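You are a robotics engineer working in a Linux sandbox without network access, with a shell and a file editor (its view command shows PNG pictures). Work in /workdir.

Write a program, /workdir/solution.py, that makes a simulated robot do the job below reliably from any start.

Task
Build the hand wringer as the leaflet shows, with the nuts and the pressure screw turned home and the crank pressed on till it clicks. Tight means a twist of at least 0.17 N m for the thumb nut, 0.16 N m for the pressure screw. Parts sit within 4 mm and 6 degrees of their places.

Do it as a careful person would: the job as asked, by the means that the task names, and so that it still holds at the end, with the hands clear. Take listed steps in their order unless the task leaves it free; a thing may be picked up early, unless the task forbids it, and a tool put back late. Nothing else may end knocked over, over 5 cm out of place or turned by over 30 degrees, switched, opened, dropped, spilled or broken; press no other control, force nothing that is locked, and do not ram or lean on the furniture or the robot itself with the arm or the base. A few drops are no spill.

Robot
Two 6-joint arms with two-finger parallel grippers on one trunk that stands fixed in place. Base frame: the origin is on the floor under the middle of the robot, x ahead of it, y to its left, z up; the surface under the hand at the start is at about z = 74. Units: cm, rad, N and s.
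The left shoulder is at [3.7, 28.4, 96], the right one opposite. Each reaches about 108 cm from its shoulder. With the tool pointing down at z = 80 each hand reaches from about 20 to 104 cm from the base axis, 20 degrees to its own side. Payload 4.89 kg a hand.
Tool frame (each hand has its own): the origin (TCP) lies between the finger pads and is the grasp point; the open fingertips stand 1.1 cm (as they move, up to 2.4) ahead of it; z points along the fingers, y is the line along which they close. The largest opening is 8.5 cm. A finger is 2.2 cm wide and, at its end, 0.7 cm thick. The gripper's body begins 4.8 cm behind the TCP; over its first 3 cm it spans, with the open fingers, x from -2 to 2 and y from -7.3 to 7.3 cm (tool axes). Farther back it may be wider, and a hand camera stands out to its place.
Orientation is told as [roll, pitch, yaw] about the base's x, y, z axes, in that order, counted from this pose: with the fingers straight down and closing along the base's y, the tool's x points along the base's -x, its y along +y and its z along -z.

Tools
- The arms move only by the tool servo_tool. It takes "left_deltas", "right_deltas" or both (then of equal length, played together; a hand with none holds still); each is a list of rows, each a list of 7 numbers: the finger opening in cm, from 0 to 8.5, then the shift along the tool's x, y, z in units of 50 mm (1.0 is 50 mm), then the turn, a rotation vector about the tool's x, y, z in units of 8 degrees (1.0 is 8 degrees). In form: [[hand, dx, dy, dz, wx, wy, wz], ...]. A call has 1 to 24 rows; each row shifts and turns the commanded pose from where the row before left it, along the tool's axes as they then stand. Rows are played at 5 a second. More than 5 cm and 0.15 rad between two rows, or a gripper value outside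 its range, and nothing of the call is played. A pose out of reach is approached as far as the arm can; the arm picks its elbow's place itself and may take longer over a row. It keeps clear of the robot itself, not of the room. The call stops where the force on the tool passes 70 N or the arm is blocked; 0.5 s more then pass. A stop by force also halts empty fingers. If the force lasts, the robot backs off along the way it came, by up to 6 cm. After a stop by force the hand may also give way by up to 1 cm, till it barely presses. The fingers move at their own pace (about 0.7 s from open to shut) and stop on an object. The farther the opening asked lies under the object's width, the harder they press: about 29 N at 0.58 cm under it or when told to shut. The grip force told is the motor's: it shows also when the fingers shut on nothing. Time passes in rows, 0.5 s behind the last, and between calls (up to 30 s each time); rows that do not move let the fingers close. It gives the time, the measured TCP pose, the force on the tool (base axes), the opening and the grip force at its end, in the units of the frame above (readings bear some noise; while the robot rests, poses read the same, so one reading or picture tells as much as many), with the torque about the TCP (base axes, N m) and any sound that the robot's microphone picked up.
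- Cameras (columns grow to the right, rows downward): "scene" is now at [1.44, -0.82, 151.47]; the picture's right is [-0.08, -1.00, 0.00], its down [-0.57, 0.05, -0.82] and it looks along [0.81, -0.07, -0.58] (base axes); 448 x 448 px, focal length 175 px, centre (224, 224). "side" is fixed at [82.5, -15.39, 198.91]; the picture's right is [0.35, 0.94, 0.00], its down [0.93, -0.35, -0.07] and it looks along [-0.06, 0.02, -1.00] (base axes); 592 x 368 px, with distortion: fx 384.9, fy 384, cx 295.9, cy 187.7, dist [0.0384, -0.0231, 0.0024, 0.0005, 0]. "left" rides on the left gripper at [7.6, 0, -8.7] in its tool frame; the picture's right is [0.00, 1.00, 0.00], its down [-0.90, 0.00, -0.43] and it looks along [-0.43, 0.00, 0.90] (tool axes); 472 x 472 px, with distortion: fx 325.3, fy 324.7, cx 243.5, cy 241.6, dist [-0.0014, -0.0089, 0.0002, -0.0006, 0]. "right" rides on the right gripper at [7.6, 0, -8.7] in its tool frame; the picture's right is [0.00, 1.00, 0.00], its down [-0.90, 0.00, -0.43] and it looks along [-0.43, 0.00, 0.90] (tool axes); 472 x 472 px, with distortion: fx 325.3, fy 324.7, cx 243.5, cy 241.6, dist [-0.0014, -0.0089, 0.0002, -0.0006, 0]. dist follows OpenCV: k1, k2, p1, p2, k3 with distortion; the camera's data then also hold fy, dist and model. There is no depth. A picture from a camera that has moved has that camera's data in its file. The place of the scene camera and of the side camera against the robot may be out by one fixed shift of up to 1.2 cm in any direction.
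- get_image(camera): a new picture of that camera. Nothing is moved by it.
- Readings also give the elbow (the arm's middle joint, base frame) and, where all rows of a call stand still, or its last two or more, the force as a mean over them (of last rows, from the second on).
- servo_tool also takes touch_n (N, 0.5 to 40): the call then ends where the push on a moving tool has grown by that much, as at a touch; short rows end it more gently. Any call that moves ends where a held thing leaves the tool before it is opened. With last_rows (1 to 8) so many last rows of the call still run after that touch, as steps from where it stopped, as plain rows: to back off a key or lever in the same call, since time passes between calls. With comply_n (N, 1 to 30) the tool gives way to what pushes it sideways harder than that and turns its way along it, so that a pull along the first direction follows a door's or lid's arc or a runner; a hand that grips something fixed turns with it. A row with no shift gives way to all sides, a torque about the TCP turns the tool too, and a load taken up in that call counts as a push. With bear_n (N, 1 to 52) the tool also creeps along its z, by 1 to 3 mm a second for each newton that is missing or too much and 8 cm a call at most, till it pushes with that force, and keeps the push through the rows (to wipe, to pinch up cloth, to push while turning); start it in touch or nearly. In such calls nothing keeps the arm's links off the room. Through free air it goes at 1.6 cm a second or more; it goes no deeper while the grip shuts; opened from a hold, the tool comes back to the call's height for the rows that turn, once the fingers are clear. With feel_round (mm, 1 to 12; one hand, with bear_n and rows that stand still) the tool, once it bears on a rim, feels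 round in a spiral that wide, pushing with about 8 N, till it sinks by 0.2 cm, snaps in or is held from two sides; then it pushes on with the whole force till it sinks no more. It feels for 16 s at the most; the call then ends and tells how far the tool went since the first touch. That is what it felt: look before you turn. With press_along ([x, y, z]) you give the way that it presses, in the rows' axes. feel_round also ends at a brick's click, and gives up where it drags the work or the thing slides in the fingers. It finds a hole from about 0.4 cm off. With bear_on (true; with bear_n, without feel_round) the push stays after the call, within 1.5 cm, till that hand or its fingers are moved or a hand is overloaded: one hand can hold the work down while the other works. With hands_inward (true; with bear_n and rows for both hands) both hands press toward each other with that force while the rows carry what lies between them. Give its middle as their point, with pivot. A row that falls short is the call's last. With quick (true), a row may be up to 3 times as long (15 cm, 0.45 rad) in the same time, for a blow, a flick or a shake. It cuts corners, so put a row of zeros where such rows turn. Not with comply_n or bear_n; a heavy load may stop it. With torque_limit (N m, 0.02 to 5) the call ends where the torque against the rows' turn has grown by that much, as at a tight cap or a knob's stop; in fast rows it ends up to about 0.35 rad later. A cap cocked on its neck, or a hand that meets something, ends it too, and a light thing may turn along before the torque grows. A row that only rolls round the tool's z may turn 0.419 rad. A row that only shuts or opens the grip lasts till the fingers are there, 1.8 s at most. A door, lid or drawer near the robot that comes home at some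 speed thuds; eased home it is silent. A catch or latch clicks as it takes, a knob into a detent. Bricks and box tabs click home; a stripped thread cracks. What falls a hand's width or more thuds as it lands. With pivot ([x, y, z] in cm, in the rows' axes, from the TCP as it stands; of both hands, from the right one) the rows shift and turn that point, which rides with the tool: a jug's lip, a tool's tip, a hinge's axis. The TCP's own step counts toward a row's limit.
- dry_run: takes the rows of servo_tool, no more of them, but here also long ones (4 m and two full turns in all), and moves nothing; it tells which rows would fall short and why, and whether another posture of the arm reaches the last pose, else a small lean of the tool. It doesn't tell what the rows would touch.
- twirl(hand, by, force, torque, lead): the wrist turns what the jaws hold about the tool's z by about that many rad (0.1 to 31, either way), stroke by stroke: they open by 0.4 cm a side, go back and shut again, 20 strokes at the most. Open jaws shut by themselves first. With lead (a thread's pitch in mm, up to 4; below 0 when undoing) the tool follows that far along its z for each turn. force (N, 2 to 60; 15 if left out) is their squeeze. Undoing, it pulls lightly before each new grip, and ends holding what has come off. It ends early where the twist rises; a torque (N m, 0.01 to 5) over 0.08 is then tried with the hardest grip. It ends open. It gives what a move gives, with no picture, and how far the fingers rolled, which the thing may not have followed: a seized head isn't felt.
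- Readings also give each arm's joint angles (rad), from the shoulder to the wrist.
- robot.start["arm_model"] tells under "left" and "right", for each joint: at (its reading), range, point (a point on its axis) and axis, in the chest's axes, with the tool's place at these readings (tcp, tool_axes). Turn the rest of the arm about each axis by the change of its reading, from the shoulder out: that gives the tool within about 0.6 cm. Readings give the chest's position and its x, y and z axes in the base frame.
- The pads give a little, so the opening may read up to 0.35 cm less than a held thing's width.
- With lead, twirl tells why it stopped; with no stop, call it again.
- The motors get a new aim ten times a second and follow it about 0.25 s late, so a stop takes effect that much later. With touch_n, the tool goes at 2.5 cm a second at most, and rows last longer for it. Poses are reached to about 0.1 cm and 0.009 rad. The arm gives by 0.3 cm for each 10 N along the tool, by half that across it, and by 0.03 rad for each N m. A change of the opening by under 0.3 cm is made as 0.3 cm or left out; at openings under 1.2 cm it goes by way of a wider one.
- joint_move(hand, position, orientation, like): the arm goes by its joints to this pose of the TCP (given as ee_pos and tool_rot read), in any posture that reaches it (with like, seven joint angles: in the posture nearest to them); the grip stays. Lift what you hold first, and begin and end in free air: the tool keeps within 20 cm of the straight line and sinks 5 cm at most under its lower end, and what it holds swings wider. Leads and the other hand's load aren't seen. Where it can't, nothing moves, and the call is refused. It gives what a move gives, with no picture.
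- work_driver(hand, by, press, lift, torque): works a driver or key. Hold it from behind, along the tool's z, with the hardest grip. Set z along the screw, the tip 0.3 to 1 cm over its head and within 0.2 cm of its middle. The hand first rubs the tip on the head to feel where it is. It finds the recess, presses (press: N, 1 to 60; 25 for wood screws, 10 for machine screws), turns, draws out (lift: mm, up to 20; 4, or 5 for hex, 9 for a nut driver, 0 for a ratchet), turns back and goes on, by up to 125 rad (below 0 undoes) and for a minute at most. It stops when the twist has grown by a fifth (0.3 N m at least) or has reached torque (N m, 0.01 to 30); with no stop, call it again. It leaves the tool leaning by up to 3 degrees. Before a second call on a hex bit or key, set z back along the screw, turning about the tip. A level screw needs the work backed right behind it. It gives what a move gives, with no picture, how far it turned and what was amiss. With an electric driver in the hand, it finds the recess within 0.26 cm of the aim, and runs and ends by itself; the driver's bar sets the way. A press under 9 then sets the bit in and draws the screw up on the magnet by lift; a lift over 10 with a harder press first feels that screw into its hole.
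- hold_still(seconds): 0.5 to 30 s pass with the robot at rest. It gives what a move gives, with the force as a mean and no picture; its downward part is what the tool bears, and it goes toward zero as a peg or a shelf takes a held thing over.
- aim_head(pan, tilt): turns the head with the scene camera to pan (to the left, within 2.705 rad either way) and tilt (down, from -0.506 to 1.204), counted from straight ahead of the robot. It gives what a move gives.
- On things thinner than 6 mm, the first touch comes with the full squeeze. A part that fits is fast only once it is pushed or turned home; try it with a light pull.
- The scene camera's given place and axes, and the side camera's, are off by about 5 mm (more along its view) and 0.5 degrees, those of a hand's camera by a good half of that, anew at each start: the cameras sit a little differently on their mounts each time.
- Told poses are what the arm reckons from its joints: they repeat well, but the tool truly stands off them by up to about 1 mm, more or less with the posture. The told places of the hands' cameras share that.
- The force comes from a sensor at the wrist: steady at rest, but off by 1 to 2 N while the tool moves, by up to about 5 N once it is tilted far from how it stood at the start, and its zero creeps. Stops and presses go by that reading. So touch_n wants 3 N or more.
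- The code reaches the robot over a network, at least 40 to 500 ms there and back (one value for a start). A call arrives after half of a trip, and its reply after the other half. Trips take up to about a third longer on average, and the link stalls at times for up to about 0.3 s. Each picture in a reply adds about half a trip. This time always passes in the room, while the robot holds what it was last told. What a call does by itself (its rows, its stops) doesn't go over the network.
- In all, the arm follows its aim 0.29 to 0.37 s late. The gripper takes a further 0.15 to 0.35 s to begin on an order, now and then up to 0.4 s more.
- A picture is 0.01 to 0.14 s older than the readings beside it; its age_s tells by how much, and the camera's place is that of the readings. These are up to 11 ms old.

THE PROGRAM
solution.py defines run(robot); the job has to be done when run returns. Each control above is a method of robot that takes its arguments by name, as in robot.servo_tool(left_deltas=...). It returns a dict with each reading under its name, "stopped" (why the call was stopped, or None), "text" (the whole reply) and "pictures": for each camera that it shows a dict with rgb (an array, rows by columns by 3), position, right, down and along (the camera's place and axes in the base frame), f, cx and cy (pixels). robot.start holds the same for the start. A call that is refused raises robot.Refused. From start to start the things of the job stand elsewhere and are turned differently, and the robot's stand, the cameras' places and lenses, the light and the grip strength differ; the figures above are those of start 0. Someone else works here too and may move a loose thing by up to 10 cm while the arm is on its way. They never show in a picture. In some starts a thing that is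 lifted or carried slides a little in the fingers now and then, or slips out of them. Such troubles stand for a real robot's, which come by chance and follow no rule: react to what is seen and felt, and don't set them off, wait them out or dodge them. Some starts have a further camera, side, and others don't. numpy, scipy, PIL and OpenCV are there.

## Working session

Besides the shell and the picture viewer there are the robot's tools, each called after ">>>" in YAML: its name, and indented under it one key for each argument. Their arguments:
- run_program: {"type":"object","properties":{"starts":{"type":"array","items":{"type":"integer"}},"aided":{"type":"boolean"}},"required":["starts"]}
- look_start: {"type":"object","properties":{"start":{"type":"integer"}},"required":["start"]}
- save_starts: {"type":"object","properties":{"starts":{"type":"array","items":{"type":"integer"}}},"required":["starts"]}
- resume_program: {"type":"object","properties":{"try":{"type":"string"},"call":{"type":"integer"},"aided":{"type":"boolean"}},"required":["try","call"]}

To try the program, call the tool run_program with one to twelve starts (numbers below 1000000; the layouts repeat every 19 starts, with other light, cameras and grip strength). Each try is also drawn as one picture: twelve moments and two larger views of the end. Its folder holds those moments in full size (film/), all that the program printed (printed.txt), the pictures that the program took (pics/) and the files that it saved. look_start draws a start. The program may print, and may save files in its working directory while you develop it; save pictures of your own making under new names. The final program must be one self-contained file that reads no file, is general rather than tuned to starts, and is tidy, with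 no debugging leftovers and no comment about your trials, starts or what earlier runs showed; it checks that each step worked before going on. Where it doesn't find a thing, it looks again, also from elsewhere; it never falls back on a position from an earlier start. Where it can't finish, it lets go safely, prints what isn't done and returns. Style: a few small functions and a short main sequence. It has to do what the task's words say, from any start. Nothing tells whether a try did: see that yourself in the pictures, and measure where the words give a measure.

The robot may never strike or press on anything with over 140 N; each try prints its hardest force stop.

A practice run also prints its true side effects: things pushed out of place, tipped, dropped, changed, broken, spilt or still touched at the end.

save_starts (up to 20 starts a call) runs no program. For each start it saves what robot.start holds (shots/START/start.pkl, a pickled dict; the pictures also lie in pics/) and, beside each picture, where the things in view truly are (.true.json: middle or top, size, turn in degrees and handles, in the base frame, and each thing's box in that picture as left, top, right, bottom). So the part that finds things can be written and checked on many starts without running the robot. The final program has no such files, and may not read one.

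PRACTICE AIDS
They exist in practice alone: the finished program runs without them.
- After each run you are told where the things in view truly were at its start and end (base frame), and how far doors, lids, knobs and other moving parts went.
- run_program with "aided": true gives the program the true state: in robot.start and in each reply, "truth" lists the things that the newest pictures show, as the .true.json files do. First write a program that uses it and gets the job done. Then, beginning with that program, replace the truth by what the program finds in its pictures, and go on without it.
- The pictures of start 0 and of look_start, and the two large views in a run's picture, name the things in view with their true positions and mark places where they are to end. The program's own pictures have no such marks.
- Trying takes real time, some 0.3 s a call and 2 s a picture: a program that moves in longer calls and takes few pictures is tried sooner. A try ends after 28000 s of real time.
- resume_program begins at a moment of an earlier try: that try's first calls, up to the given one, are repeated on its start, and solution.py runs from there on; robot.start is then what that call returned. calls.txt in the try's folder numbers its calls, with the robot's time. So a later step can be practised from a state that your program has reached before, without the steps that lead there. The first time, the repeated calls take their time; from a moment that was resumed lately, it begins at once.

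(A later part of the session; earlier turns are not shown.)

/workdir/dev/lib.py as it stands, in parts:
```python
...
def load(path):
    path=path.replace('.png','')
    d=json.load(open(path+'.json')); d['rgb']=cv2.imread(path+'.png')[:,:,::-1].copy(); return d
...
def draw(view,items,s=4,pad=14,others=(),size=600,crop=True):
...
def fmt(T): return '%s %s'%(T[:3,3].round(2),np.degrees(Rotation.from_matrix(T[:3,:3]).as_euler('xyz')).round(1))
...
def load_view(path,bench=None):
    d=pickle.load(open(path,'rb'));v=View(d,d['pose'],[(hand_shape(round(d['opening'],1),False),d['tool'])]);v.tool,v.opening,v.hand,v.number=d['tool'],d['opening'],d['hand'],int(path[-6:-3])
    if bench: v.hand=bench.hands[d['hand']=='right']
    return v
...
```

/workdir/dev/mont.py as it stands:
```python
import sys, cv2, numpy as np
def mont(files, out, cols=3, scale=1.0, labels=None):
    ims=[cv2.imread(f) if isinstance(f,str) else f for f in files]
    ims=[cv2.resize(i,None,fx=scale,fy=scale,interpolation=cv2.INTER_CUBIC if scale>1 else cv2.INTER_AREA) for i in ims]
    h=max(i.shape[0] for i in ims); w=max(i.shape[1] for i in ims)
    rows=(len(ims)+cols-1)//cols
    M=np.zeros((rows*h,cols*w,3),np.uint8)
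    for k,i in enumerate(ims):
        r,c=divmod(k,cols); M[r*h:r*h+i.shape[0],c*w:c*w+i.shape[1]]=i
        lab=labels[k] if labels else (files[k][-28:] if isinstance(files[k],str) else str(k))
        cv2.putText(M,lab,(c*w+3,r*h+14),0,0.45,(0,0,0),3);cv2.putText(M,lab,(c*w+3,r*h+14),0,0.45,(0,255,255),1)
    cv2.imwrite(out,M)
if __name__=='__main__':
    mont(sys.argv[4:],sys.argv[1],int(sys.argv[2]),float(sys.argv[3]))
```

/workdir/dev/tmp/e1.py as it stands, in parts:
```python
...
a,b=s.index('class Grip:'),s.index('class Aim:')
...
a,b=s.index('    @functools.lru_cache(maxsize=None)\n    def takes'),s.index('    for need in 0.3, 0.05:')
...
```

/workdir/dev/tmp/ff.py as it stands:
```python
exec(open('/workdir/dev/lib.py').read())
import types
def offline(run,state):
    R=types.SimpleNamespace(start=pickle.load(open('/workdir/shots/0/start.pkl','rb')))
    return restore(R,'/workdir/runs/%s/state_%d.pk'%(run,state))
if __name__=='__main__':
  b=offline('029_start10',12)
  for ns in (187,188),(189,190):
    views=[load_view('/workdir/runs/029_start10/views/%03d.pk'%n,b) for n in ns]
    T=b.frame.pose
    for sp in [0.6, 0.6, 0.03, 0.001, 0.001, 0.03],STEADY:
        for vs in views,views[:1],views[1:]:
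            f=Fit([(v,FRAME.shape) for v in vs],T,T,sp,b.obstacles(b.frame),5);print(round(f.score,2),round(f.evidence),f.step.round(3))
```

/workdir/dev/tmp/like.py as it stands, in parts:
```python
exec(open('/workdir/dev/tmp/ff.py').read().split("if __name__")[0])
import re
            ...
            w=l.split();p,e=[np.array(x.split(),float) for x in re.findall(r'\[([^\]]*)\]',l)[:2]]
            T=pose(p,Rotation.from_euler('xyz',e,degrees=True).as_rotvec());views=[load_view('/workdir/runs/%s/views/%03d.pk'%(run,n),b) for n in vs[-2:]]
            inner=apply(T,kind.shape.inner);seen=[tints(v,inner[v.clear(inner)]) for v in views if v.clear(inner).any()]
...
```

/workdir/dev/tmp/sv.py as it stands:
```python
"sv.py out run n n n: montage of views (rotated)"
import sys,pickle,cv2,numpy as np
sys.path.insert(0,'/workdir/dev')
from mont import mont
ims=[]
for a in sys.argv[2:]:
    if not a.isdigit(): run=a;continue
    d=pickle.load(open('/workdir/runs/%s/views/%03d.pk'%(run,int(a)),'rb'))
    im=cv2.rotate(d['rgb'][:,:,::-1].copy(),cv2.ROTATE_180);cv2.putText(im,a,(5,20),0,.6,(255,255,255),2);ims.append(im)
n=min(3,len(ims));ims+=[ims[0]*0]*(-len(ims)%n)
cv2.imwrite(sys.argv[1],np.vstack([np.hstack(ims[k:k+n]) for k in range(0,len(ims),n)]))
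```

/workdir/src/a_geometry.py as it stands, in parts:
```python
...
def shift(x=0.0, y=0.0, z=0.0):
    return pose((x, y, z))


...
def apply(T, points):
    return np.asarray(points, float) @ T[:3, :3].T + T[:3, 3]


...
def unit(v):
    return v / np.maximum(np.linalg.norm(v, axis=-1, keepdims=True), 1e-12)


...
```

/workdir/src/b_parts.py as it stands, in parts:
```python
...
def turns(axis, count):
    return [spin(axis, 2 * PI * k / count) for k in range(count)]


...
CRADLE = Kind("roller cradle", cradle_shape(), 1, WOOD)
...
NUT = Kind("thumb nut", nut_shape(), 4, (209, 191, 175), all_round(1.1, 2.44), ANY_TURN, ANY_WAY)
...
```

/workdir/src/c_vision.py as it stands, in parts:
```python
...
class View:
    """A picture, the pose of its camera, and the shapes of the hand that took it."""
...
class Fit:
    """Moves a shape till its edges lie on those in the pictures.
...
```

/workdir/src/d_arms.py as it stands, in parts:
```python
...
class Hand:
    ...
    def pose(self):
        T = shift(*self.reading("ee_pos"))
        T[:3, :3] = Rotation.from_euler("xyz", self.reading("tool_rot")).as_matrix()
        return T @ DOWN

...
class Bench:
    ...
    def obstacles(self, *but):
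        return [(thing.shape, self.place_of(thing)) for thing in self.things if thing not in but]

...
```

```bash
cd /workdir; grep -n "=====\|TROUBLE\|search\|close look\|still there\|hollow\|handover\|stopover\|^found thumb\|carry thumb\|sight thumb\|sight drip\|held drip" runs/032_start26/log.txt | cut -c1-170 | sed -n '5,200p' | grep -v "^[0-9]*:===== [4-9] \|===== 1[0-4]"; python3 - <<'EOF'
import pickle,numpy as np
d=pickle.load(open('/workdir/runs/032_start26/state_18.pk','rb'))
for n,T,s in d['things']:
    if s is None: print(n,T[:3,3].round(1),np.degrees(np.arctan2(T[1,0],T[0,0])).round())
EOF
```

```text
107:found thumb nut [53.93 14.8  74.  ] [  -0.    -0.  -133.9]
111:found thumb nut [ 63.58 -15.02  73.99] [  0.   -0.  169.6]
119:===== 2 finding the frame's front cpu 29
125:===== 3 drip pan cpu 29
130:sight drip pan [-0.103  0.061 -0.092 -0.     0.002 -0.002] 0.84 211 [ 55.96 -27.08  73.87] [ 0.000e+00 -1.000e-01 -1.781e+02] ends 0.84 52
133:sight drip pan [-0.154 -0.201  0.     0.     0.    -0.005] 0.01 282 [ 55.81 -27.28  73.87] [ 0.000e+00 -1.000e-01 -1.784e+02] ends 0.0 72
134:TROUBLE the drip pan isn't where it was 187.4
143:search [ 56. -27.] unclear: []
149:close look True 0.78 430 [ 61.08 -30.3   73.89] [0.1 0.1 1.9] like 0.98 True [(np.float64(0.66), 277, [-0.0, -0.0, -1.0]), (np.float64(0.79), 429, [-0.0, 0.0, 1.0]), 
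150:hollow 0.16
155:sight drip pan [ 0.018 -0.061 -0.038 -0.     0.001 -0.001] 0.84 210 [ 61.1  -30.36  73.85] [0.1 0.2 1.8] ends 0.86 52
158:sight drip pan [ 0.047  0.011  0.001 -0.     0.     0.   ] 0.72 281 [ 61.14 -30.35  73.85] [0.1 0.2 1.8] ends 0.78 72
165:TROUBLE the drip pan slipped out of the fingers 271.3
177:search [74.  2.] unclear: []
188:close look True 0.69 423 [74.18  2.12 75.49] [  0.2  -0.1 -87.3] like 0.87 True [(np.float64(0.72), 394, [0.0, 0.0, 1.0]), (np.float64(0.7), 271, [0.0, -0.0, -1.0]), 
189:hollow 0.09
310:TROUBLE the bronze bearing doesn't come to rest where it should 502.8
334:TROUBLE the bronze bearing doesn't come to rest where it should 542.8
733:===== 15 setting the frame within reach cpu 109
735:stopover thumb nut right (0, 0) [60.32 11.94 74.01] [  0.   -0.  170.5] -> [47.  12.2 74. ] [  0.   0. 180.]
739:sight thumb nut [-0.048 -0.094  0.     0.    -0.     0.002] 0.36 39 [60.27 11.85 74.01] [  0.   -0.  170.6] ends 0.37 27
742:sight thumb nut [-0.018  0.063 -0.001 -0.     0.     0.001] 0.42 46 [60.26 11.91 74.01] [  0.   -0.  170.7] ends 0.42 33
783:===== 16 thumb nut cpu 113
784:carry thumb nut right 0 [0.  0.  1.1] [69.81 -8.83 97.72] [ 1.800e+02 -1.000e-01 -1.777e+02]
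788:sight thumb nut [-0.051 -0.072  0.001  0.    -0.     0.003] 0.37 39 [53.88 14.73 74.  ] [   0.    -0.  -133.8] ends 0.37 27
791:sight thumb nut [ 0.018  0.043 -0.001 -0.     0.     0.001] 0.42 47 [53.89 14.77 74.  ] [   0.    -0.  -133.7] ends 0.44 32
812:sight thumb nut [-0.057 -0.02   0.047  0.007 -0.015 -0.   ] 0.51 47 [69.74 -8.84 94.48] [   0.     0.9 -147.8] ends 0.52 34
814:===== 17 thumb nut cpu 114
815:carry thumb nut left 0 [0.  0.  1.1] [64.03 13.37 97.77] [-1.800e+02 -1.000e-01  1.523e+02]
819:sight thumb nut [ 0.009 -0.011 -0.002 -0.     0.    -0.001] 0.39 39 [47.01 12.19 74.  ] [  0.   -0.  179.9] ends 0.4 27
822:sight thumb nut [ 0.026 -0.01  -0.001 -0.     0.     0.   ] 0.41 48 [47.04 12.18 74.  ] [  0.   -0.  179.9] ends 0.4 34
843:sight thumb nut [-0.054 -0.056  0.135  0.016 -0.013 -0.   ] 0.54 48 [63.99 13.31 94.58] [  -0.8    0.6 -177.7] ends 0.56 36
845:===== 18 thumb nut cpu 115
846:carry thumb nut left 0 [0.  0.  1.1] [68.95 13.57 97.74] [-1.799e+02 -1.000e-01  1.523e+02]
849:sight thumb nut [-0.022 -0.081 -0.002  0.     0.    -0.002] 0.38 39 [46.15 20.21 73.98] [  0.   -0.  170.9] ends 0.39 29
852:sight thumb nut [-0.006  0.013 -0.001 -0.     0.     0.001] 0.42 48 [46.15 20.22 73.98] [  0.  -0. 171.] ends 0.42 36
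857:TROUBLE the thumb nut slipped out of the fingers 1601.1
866:search [69. 14.] unclear: []
872:close look True 0.25 59 [89.17 19.93 76.92] [ 90.   -0.  -92.7] like 0.5 False [(np.float64(0.26), 62, [-0.5, -0.8, 0.2]), (np.float64(0.27), 61, [0.5, -0.8, 0.3]), (
879:close look False 0.33 62 [87.99  4.87 76.47] [ 67.9 -31.2 106.1] like 0.78 True [(np.float64(0.3), 60, [-0.5, 0.8, -0.4]), (np.float64(0.33), 61, [-0.5, -0.8, 0.3]), 
886:close look False 0.45 60 [88.82 11.55 76.94] [-110.2    4.8   91.8] like 0.93 True [(np.float64(0.42), 60, [-0.5, 0.8, 0.4]), (np.float64(0.44), 60, [0.5, 0.8, -0.3])
887:found thumb nut [88.82 11.55 76.94] [-110.2    4.8   91.8]
888:TROUBLE no hand can get at the thumb nut 1678.6
897:search [89. 12.] unclear: []
908:close look False 0.0 0 [112.1   25.18  75.54] [-122.    40.1   73.3] like 0.0 True []
913:close look False 0.26 29 [71.77 30.4  74.91] [-41.7 -48.6 -40.4] like 0.08 True [(np.float64(0.26), 29, [0.7, -0.4, 0.5])]
918:close look True 0.28 51 [66.27 26.7  75.22] [90.  0. 26.] like 0.68 True [(np.float64(0.28), 51, [-0.0, 1.0, -0.0])]
927:search [97. 17.] unclear: []
936:close look False 0.0 0 [112.21  13.16  75.51] [-120.    41.1   75. ] like 0.0 True []
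941:close look False 0.0 0 [110.67  33.96  75.54] [-121.3   40.8   74.5] like 0.0 True []
948:close look False 0.34 65 [87.55 37.04 77.03] [113.7  29.9 -76.5] like 0.97 True [(np.float64(0.34), 61, [-0.5, -0.8, -0.4]), (np.float64(0.34), 65, [-0.5, 0.8, -0.3])
959:search [ 97. -15.] unclear: []
965:close look True 0.07 63 [ 73.97 -33.56  76.77] [90.   0.   4.4] like 0.18 False []
970:close look True 0.2 61 [ 88.43 -19.15  75.21] [ 90.   -0.  140.5] like 0.16 False [(np.float64(0.26), 53, [-0.5, 0.8, -0.0])]
976:close look False 0.41 60 [88.92 11.59 76.67] [109.3  -5.2 -88.5] like 0.94 True [(np.float64(0.41), 61, [-0.1, -0.9, -0.3]), (np.float64(0.37), 62, [-0.1, 0.9, 0.3]),
977:found thumb nut [88.92 11.59 76.67] [109.3  -5.2 -88.5]
978:TROUBLE no hand can get at the thumb nut 1928.6
987:search [89. 12.] unclear: []
998:close look False 0.0 0 [112.21  20.63  75.54] [-121.    40.1   73.6] like 0.0 True []
1003:close look True 0.24 11 [71.87 29.71 74.  ] [  0.   -0.  -58.3] like 0.15 True []
1008:close look True 0.24 54 [66.07 25.66 75.21] [ 90.    0.  113.9] like 0.6 True []
1017:search [97. 17.] unclear: []
1026:close look False 0.0 0 [112.3   12.37  75.56] [-121.3   40.4   73.8] like 0.0 True []
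1032:close look True 0.09 28 [114.79   4.97  75.23] [ 90.   -0.  -86.1] like 0.26 True []
1039:close look False 0.37 61 [87.58 36.74 77.09] [-115.3  -29.2  106.7] like 0.96 True [(np.float64(0.36), 59, [-0.5, 0.8, -0.4]), (np.float64(0.37), 61, [0.5, -0.8, -0.
1040:found thumb nut [87.58 36.74 77.09] [-115.3  -29.2  106.7]
1041:stopover thumb nut left (-0.8, 0) [87.58 36.74 77.09] [-115.3  -29.2  106.7] -> [68.  45.2 74. ] [  0.   0. 135.]
1044:sight thumb nut [-0.139 -0.356 -0.002  0.    -0.     0.01 ] 0.19 54 [87.44 36.38 77.08] [-115.3  -29.2  107.3] ends 0.12 36
1045:TROUBLE the thumb nut isn't where it was 2143.7
1054:search [88. 37.] unclear: []
1062:close look False 0.0 0 [108.92  31.7   75.4 ] [ 110.5  -32.3 -101.3] like 0.0 True []
1069:close look True 0.22 55 [66.12 25.47 75.21] [ 90.    0.  114.3] like 0.69 True []
1074:close look True 0.26 14 [71.7 30.  75.5] [180.  -0.  52.] like 0.0 True [(np.float64(0.26), 14, [0.0, 0.0, -1.0])]
1083:search [97. 49.] unclear: []
1089:close look False 0.31 55 [87.66 36.81 77.14] [114.7  28.7 -72.2] like 0.97 False [(np.float64(0.3), 59, [0.5, -0.8, -0.4]), (np.float64(0.31), 55, [-0.5, 0.8, -0.4])
1096:close look False 0.0 0 [105.98  32.04  75.36] [100.2   0.5 -86.5] like 0.0 True []
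1107:search [97. 17.] unclear: []
1116:close look False 0.0 0 [112.27  12.79  75.55] [-122.2   40.8   74.1] like 0.0 True []
1122:close look False 0.38 62 [87.57 36.73 77.12] [-115.3  -29.3  107. ] like 0.97 True [(np.float64(0.38), 62, [0.5, -0.8, -0.4]), (np.float64(0.29), 63, [0.5, 0.8, 0.2]
1123:found thumb nut [87.57 36.73 77.12] [-115.3  -29.3  107. ]
1124:stopover thumb nut left (-0.8, 0) [87.57 36.73 77.12] [-115.3  -29.3  107. ] -> [68.  45.2 74. ] [  0.   0. 135.]
1127:sight thumb nut [-0.251 -0.394 -0.001 -0.     0.     0.019] 0.21 55 [87.31 36.34 77.12] [-115.3  -29.3  108.1] ends 0.12 37
1128:TROUBLE the thumb nut isn't where it was 2375.3
1137:search [88. 37.] unclear: []
1145:close look False 0.0 0 [108.89  31.67  75.43] [ 111.7  -32.5 -100.8] like 0.0 True []
1152:close look True 0.21 55 [66.03 25.58 75.23] [ 90.    0.  102.1] like 0.75 True []
1157:close look True 0.21 12 [71.82 29.91 75.5 ] [180.   -0.   52.4] like 0.0 True []
1166:search [97. 49.] unclear: []
1172:close look False 0.33 65 [87.62 36.73 77.06] [-111.5  -30.6  105.5] like 0.97 True [(np.float64(0.33), 65, [0.5, -0.8, -0.3]), (np.float64(0.33), 65, [-0.5, 0.8, -0.
1181:search [97. 17.] unclear: []
1190:close look False 0.0 0 [112.28  13.17  75.54] [-120.8   40.5   74.1] like 0.0 True []
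1196:close look False 0.35 65 [87.5  36.95 76.94] [-107.9    1.1   94.6] like 0.98 True [(np.float64(0.35), 65, [-0.0, -1.0, -0.3]), (np.float64(0.34), 66, [-0.5, 0.8, -0
1202:close look False 0.2 25 [112.63   5.89  74.86] [59.3 -0.3 94.7] like 0.21 True []
1212:search [61. 49.] unclear: []
1218:close look False 0.36 61 [85.69 36.63 76.48] [-69.   30.3 -74.7] like 0.96 True [(np.float64(0.34), 61, [0.6, -0.7, -0.4]), (np.float64(0.36), 61, [0.5, 0.8, 0.3]), 
1219:found thumb nut [85.69 36.63 76.48] [-69.   30.3 -74.7]
1220:TROUBLE no hand can get at the thumb nut 2603.2
1229:search [86. 37.] unclear: []
1235:close look False 0.32 60 [85.66 36.7  76.48] [-66.1  30.1 -73.4] like 0.97 True [(np.float64(0.32), 60, [-0.5, -0.8, 0.4]), (np.float64(0.3), 65, [-0.5, 0.8, -0.3]),
1241:close look True 0.12 50 [64.31 17.4  76.59] [90.  0. 10.] like 0.44 True []
1248:close look True 0.23 54 [66.03 25.62 75.21] [ 90.   -0.  104.8] like 0.73 True [(np.float64(0.27), 50, [-0.1, -0.9, -0.4]), (np.float64(0.27), 51, [0.1, 0.9, -0.4])]
1257:search [97. 49.] unclear: []
1266:close look False 0.0 0 [104.58  31.15  75.05] [ 72.4 -46.5 105.6] like 0.0 True []
1273:close look False 0.35 62 [85.65 36.59 76.48] [ 68.5 -30.1 105.8] like 0.99 True [(np.float64(0.35), 62, [-0.5, -0.8, 0.3]), (np.float64(0.32), 65, [-0.5, 0.8, -0.3])
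1282:search [97. 17.] unclear: []
1288:close look True 0.22 60 [87.42 37.05 76.66] [ 90.   -0.  -89.7] like 0.94 True []
1294:close look True 0.16 18 [113.76   6.42  75.22] [ 90.   -0.  -76.2] like 0.22 True []
1299:close look False 0.15 26 [111.61  12.31  75.17] [ -43.1  -30.6 -117.5] like 0.05 True []
1310:search [61. 49.] unclear: []
1316:close look False 0.32 61 [85.66 36.58 76.46] [ 67.2 -30.2 105.9] like 0.97 True [(np.float64(0.32), 61, [-0.5, -0.8, 0.3]), (np.float64(0.3), 65, [-0.5, 0.8, -0.3]),
1321:close look True 0.25 53 [66.01 25.54 75.21] [ 90.   -0.  125.8] like 0.58 True [(np.float64(0.26), 53, [0.7, 0.5, 0.5]), (np.float64(0.26), 53, [-0.7, -0.5, 0.5]), (
1326:close look True 0.33 13 [70.53 29.7  75.21] [90.  0. 87.] like 0.15 True [(np.float64(0.33), 13, [-0.0, 1.0, 0.0])]
1335:search [61. 17.] unclear: []
1341:close look False 0.3 61 [85.62 36.6  76.41] [ 62.7 -29.2 108.5] like 0.96 True [(np.float64(0.29), 61, [-0.5, -0.8, 0.3]), (np.float64(0.29), 65, [-0.5, 0.8, -0.3]),
1346:close look False 0.24 31 [61.46 23.19 74.57] [ 74.7 -31.7   5.9] like 0.22 True []
1351:close look True 0.21 53 [66.06 25.57 75.22] [ 90.    0.  122.2] like 0.56 True []
1362:search [ 97. -15.] unclear: []
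1368:close look True 0.07 63 [ 73.96 -33.51  76.76] [90.   0.   4.5] like 0.17 False []
1377:search [ 61. -15.] unclear: []
1383:close look False 0.25 60 [ 74.31 -36.91  77.12] [-116.    30.    78.8] like 0.21 True [(np.float64(0.25), 60, [-0.5, -0.8, -0.4])]
1388:close look False 0.2 62 [ 72.12 -33.55  76.21] [67.7  0.6  3. ] like 0.19 True []
1393:close look True 0.24 60 [ 62.89 -15.52  75.31] [  0.   -0.  124.3] like 0.53 True []
1402:search [ 97. -47.] unclear: []
1412:search [ 61. -47.] unclear: []
1418:close look False 0.26 61 [ 72.65 -38.15  76.29] [-67.4  -0.6 -87.5] like 0.23 True [(np.float64(0.25), 61, [0.5, 0.8, 0.4]), (np.float64(0.26), 61, [0.0, -0.9, 0.4])
1423:close look True 0.1 62 [ 71.96 -35.85  76.53] [ 90.    0.  179.7] like 0.29 True []
1424:stopover thumb nut left (-0.8, -0.4) [85.65 36.59 76.48] [ 68.5 -30.1 105.8] -> [67.47 44.67 75.22] [ 90.   0. 135.]
1428:sight thumb nut [ 0.134 -0.064  0.001  0.    -0.    -0.037] 0.17 68 [85.78 36.53 76.48] [ 68.5 -30.1 103.7] ends 0.1 48
1429:TROUBLE the thumb nut isn't where it was 3138.4
1438:search [86. 37.] unclear: []
1445:close look False 0.23 50 [64.76 21.94 74.85] [-65.2  29.9  10.9] like 0.22 True []
1450:close look False 0.39 63 [85.73 36.61 76.54] [ 67.1 -30.  106.5] like 0.99 True [(np.float64(0.39), 63, [0.5, 0.8, 0.3]), (np.float64(0.31), 65, [0.5, -0.8, -0.3]), 
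1451:found thumb nut [85.73 36.61 76.54] [ 67.1 -30.  106.5]
1452:stopover thumb nut left (-0.8, -0.4) [85.73 36.61 76.54] [ 67.1 -30.  106.5] -> [67.47 44.67 75.22] [ 90.   0. 135.]
1455:sight thumb nut [ 0.007 -0.009 -0.001  0.    -0.    -0.018] 0.18 68 [85.74 36.6  76.54] [ 67.1 -30.  105.4] ends 0.11 48
1456:TROUBLE the thumb nut isn't where it was 3224.9
leaflet [96.9 20.5 74. ] -86.0
frame [66.9  2.3 74. ] -88.0
feed board [ 59.2 -50.9  73.9] -6.0
feed board [ 61.2 -37.5  73.9] 3.0
screw stand [ 77.4 -28.1  74. ] 124.0
pressure screw [ 89.8 -19.8  74.9] -130.0
crank [ 69.5 -15.4  75.1] -1.0
thumb nut [46.2 20.3 74. ] 171.0
thumb nut [ 63.6 -15.   74. ] 170.0
roller cradle [65.5 25.8 74. ] 178.0
```

```bash
cd /workdir; for n in 918 1008 1248; do head -$n runs/032_start26/log.txt | grep "  view" | tail -2 | cut -c1-16; done; v=$(for n in 918 1008 1248; do head -$n runs/032_start26/log.txt | grep "  view" | tail -2 | awk '{print $2}'; done); python3 dev/tmp/sv.py /tmp/a.png 032_start26 $v; python3 - <<EOF
import sys,glob
sys.path.insert(0,'/workdir/dev')
from mont import mont
mont([glob.glob('/workdir/runs/032_start26/over/%03d_hunt.jpg'%int(n))[0] for n in """$v""".split()],'/tmp/b.png',6,1)
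EOF
```

```text
  view 141 left 
  view 142 left 
  view 171 left 
  view 172 left 
  view 251 left 
  view 252 left 
```

View /tmp/a.png

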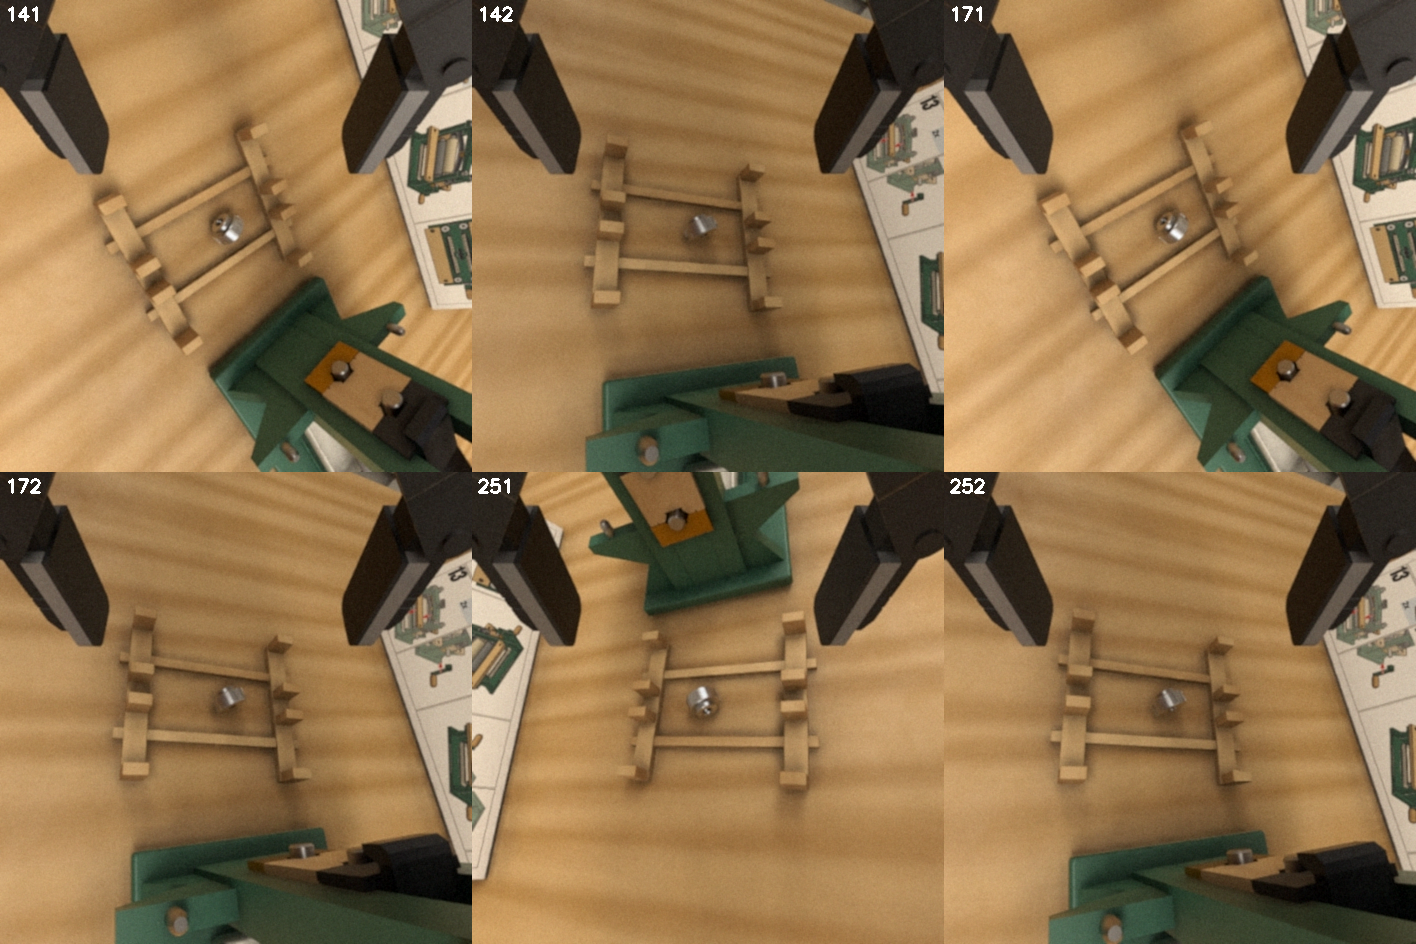

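View /tmp/b.png

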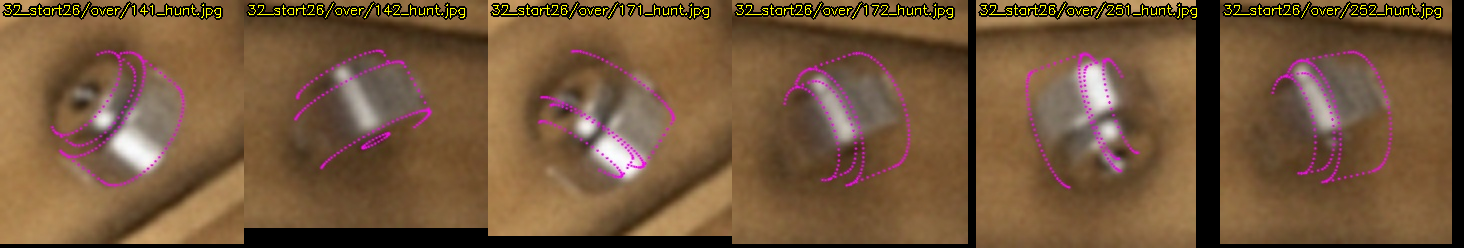

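```bash
cd /workdir; for d in runs/029* runs/031* runs/032*; do [ -f $d/log.txt ] && awk -v d=${d#runs/} '/^guesses/{k=$2" "$3} /^  view/{v2=v1; v1=$2} /^close look/{c=$0; cv=v2" "v1} /^found/{ if(c!="") {print d, k, "views", cv, substr(c,12,70); n=2}; c=""} /^sight/{if(n>0 && $2!="frame"){n--; s=$0; sub(/\[[^]]*\]/,"",s); print "         ", substr(s,1,32), $(NF-1)}}' $d/log.txt; done | grep -v start26 | grep -A2 "thumb\|thrust" | grep -v "^--" | awk '/^0/{printf "\n%s",$0;next}{printf " | %s %s",$4,$NF}' | grep "thumb\|thrust" | sed 's/  */ /g' | cut -c1-150
```

```text
031_start0 thumb nut views 42 43 True 0.4 89 [ 64. -62.82 75.49] [ 180. -0. -164.1] [(np.float64 | 0.29 0.29 | 0.33 0.24
031_start0 thrust cup views 77 78 True 0.64 51 [ 69.88 -11.11 73.97] [ 0. 0. -43.3] [(np.float64(0
031_start1 thrust cup views 35 36 True 0.43 51 [ 83.45 -35.73 73.99] [-0. 0. 89.5] [(np.float64(0.39
031_start1 thrust cup views 41 42 True 0.59 51 [ 83.2 -35.63 73.97] [ -0. 0. 149.4] [(np.float64(0 | 0.62 0.61 | 0.63 0.58
031_start1 thumb nut views 100 101 False 0.35 78 [55.63 2.54 75.79] [ 175. -2.5 -175.9] [(np.float64( | 0.28 0.3 | 0.33 0.28
031_start16 thumb nut views 77 78 True 0.52 56 [ 67.87 -25.6 73.98] [ 0. 0. -17.4] [(np.float64(0 | 0.86 0.68 | 0.88 0.81 | 0.61 0.64 | 0.62 0.61
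031_start17 thrust cup views 114 115 True 0.63 51 [67.64 -7.27 73.98] [-0. -0. 63.2] [(np.float64(0.64), | 0.54 0.54 | 0.62 0.59
031_start17 thumb nut views 126 127 True 0.27 43 [ 56.24 -11.03 76.59] [ 90. 0. -50.4] [(np.float64(0 | 0.16 0.17
031_start17 thumb nut views 145 146 True 0.28 58 [66.59 -1.58 76.83] [ 90. -0. -132.8] [(np.float64(0 | 0.18 0.18
031_start17 thumb nut views 154 155 True 0.27 84 [62.07 10.73 76.54] [-180. -0. -141.3] [(np.float64(0 | 0.26 0.28 | 0.29 0.28
031_start4 thumb nut views 67 68 True 0.42 87 [ 64.89 -37.4 75.49] [180. -0. -82.5] [(np.float64(0 | 0.35 0.33 | 0.44 0.35
031_start5 thrust cup views 73 74 True 0.36 22 [ 57.88 -30.42 76.72] [ 90. 0. -132.1] [(np.float6 | 0.27 0.27 | 0.22 0.22
031_start5 thrust cup views 83 84 True 0.29 59 [ 78.52 -43.16 77.15] [180. -0. 24.2] [(np.float64(0 | 0.33 0.29 | 0.34 0.3
031_start5 thrust cup views 95 96 False 0.29 48 [ 66.03 -54.92 76.05] [-70. -26.3 165.7] [(np.float64( | 0.16 0.15 | 0.52 0.52
031_start5 thumb nut views 104 105 True 0.66 60 [64.16 32.2 75.14] [ 0. -0. -179.1] [(np.float64(0 | 0.72 0.72 | 0.65 0.67
031_start6 thumb nut views 42 43 True 0.39 90 [45.94 36.93 75.51] [-180. -0. 74.6] [(np.float64(0 | 0.41 0.42 | 0.01 0.01
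031_start6 thumb nut views 50 51 True 0.39 90 [46.08 29.29 75.5 ] [-180. 0. -0.5] [(np.float64(0 | 0.4 0.43 | 0.4 0.42
031_start6 thrust cup views 85 86 True 0.55 60 [51.96 39.4 75.36] [180. -0. 30.8] [(np.float64(0.57 | 0.49 0.54 | 0.45 0.53
031_start7 thrust cup views 44 45 False 0.65 51 [49.13 -3.27 73.79] [ -0.7 -0.3 -15. ] [(np.float64(0.6
031_start7 thrust cup views 50 51 False 0.64 50 [49.15 -3.28 73.75] [ 0.4 -0.1 -14.8] [(np.float64(0.6 | 0.61 0.76 | 0.59 0.65
031_start7 thumb nut views 93 94 False 0.55 62 [61.21 35.45 74.79] [ -28.6 25.2 -129.6] [(np.float64( | 0.69 0.73 | 0.67 0.66
032_start19 thumb nut views 110 111 True 0.51 63 [ 63. -39.73 73.95] [ -0. 0. -59.3] like 0.67 True | 0.43 0.45 | 0.46 0.46
032_start25 thumb nut views 119 120 False 0.4 85 [57.62 -7.52 75.28] [ 172.8 -5.9 -106. ] like 0.77 True | 0.32 0.3 | 0.3 0.28 | 0.84 0.86 | 0.72 0.78
032_start33 thumb nut views 120 121 True 0.54 63 [67.21 17.84 74. ] [ 0. -0. -105.1] like 0.99 True | 0.63 0.62 | 0.64 0.55
032_start37 thumb nut views 112 113 True 0.6 63 [50.27 18.62 74.02] [ 0. 0. 48.6] like 0.99 True [(np.f | 0.56 0.55 | 0.54 0.52
```

```bash
cd /workdir; cat > /tmp/t.py <<'EOF'
exec(open('/workdir/dev/tmp/ff.py').read().split("if __name__")[0])
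run='032_start26';b=offline(run,18)
b.things=[t for t in b.things if t.kind not in (CRADLE,NUT)]
old=View.edges
def edges(self,shape,T,others=()):
    seen=old(self,shape,T,others)
    if shape is NUT.shape and MIRROR and abs(T[2,2])<.7:
        d=unit(apply(T,shape.points[seen])-self.pose[:3,3]);n=shape.faces[:,seen]@T[:3,:3].T
        c=np.sum(n*d,2);sky=(c<0)&(d[:,2]-2*c*n[...,2]>0.0)
        seen=seen[sky.any(0)]
    return seen
View.edges=edges
ims=[]
for MIRROR in 0,1:
  for ns in (141,142),(171,172),(251,252):
    views=[load_view('/workdir/runs/%s/views/%03d.pk'%(run,n),b) for n in ns]
    res=[]
    for rest in NUT.rests:
      for turn in turns(Z,12 if abs(rest[2,2])<.5 else 1):
        f=Fit([(v,NUT.shape) for v in views],shift(66.4,26.05,74)@turn@rest,shift(66.4,26.05,75.2),[.3,.3,.04,.002,.002,.2],b.obstacles());res.append(f)
    res.sort(key=lambda f:-f.score)
    print(MIRROR,ns,[(round(float(f.score),2),round(f.evidence),fmt(f.pose)) for f in res[:4]])
    ims+=[draw(v,[(NUT.shape,res[0].pose)],s=5,pad=10) for v in views]
cv2.imwrite('/tmp/a.png',np.vstack([np.hstack([cv2.resize(i,(230,230)) for i in ims[k:k+6]]) for k in (0,6)]))
EOF
python3 /tmp/t.py | sed 's/  */ /g'; grep -o '"name": "thumb nut"[^}]*' runs/032_start26/*.json 2>/dev/null | tail -3; ls runs/032_start26
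```

```text
0 (141, 142) [(0.25, 62, '[67.06 24.99 75.23] [ 90. 0. -154.]'), (0.24, 63, '[66.25 26.68 75.22] [90. 0. 25.8]'), (0.23, 63, '[66.42 26.64 75.22] [90. -0. 18.7]'), (0.2, 60, '[66.64 25.85 73.99] [ 0. 0. -1.8]')]
0 (171, 172) [(0.28, 63, '[66.26 26.66 75.23] [90. -0. 24.6]'), (0.27, 61, '[67.05 24.96 75.24] [ 90. 0. -154.8]'), (0.25, 63, '[66.36 26.62 75.23] [90. -0. 19.5]'), (0.22, 61, '[66.6 25.81 74. ] [0. 0. 0.5]')]
0 (251, 252) [(0.22, 64, '[66.1 26.61 75.22] [90. 0. 29.]'), (0.22, 63, '[66.35 26.72 75.21] [90. -0. 21.4]'), (0.21, 65, '[65.94 25.72 75.23] [ 90. 0. 128.]'), (0.2, 61, '[67. 25.06 75.21] [ 90. 0. -150.7]')]
1 (141, 142) [(0.38, 24, '[66.18 26.64 75.23] [90. -0. 25.5]'), (0.35, 24, '[66.96 24.92 75.24] [ 90. 0. -154.1]'), (0.28, 27, '[65.97 25.82 75.22] [ 90. 0. 116.8]'), (0.28, 23, '[66.37 26.64 75.22] [90. 0. 10.9]')]
1 (171, 172) [(0.43, 24, '[66.25 26.66 75.23] [90. -0. 24.5]'), (0.4, 22, '[66.25 26.65 75.22] [90. -0. 21.3]'), (0.39, 24, '[66.97 24.92 75.24] [ 90. 0. -154.]'), (0.3, 27, '[65.97 25.84 75.22] [ 90. -0. 116.7]')]
1 (251, 252) [(0.33, 27, '[65.92 25.87 75.22] [ 90. 0. 115.4]'), (0.29, 27, '[65.89 25.73 75.22] [ 90. 0. 135.1]'), (0.28, 24, '[67.01 25.04 75.21] [ 90. 0. -152.2]'), (0.27, 22, '[66.32 26.7 75.21] [90. 0. 17.9]')]
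calls.txt
film
film.png
log.txt
over
pics
printed.txt
solution.py
state_1.pk
state_10.pk
state_11.pk
state_12.pk
state_13.pk
state_14.pk
state_15.pk
state_16.pk
state_17.pk
state_18.pk
state_2.pk
state_3.pk
state_4.pk
state_5.pk
state_6.pk
state_7.pk
state_8.pk
state_9.pk
views
```

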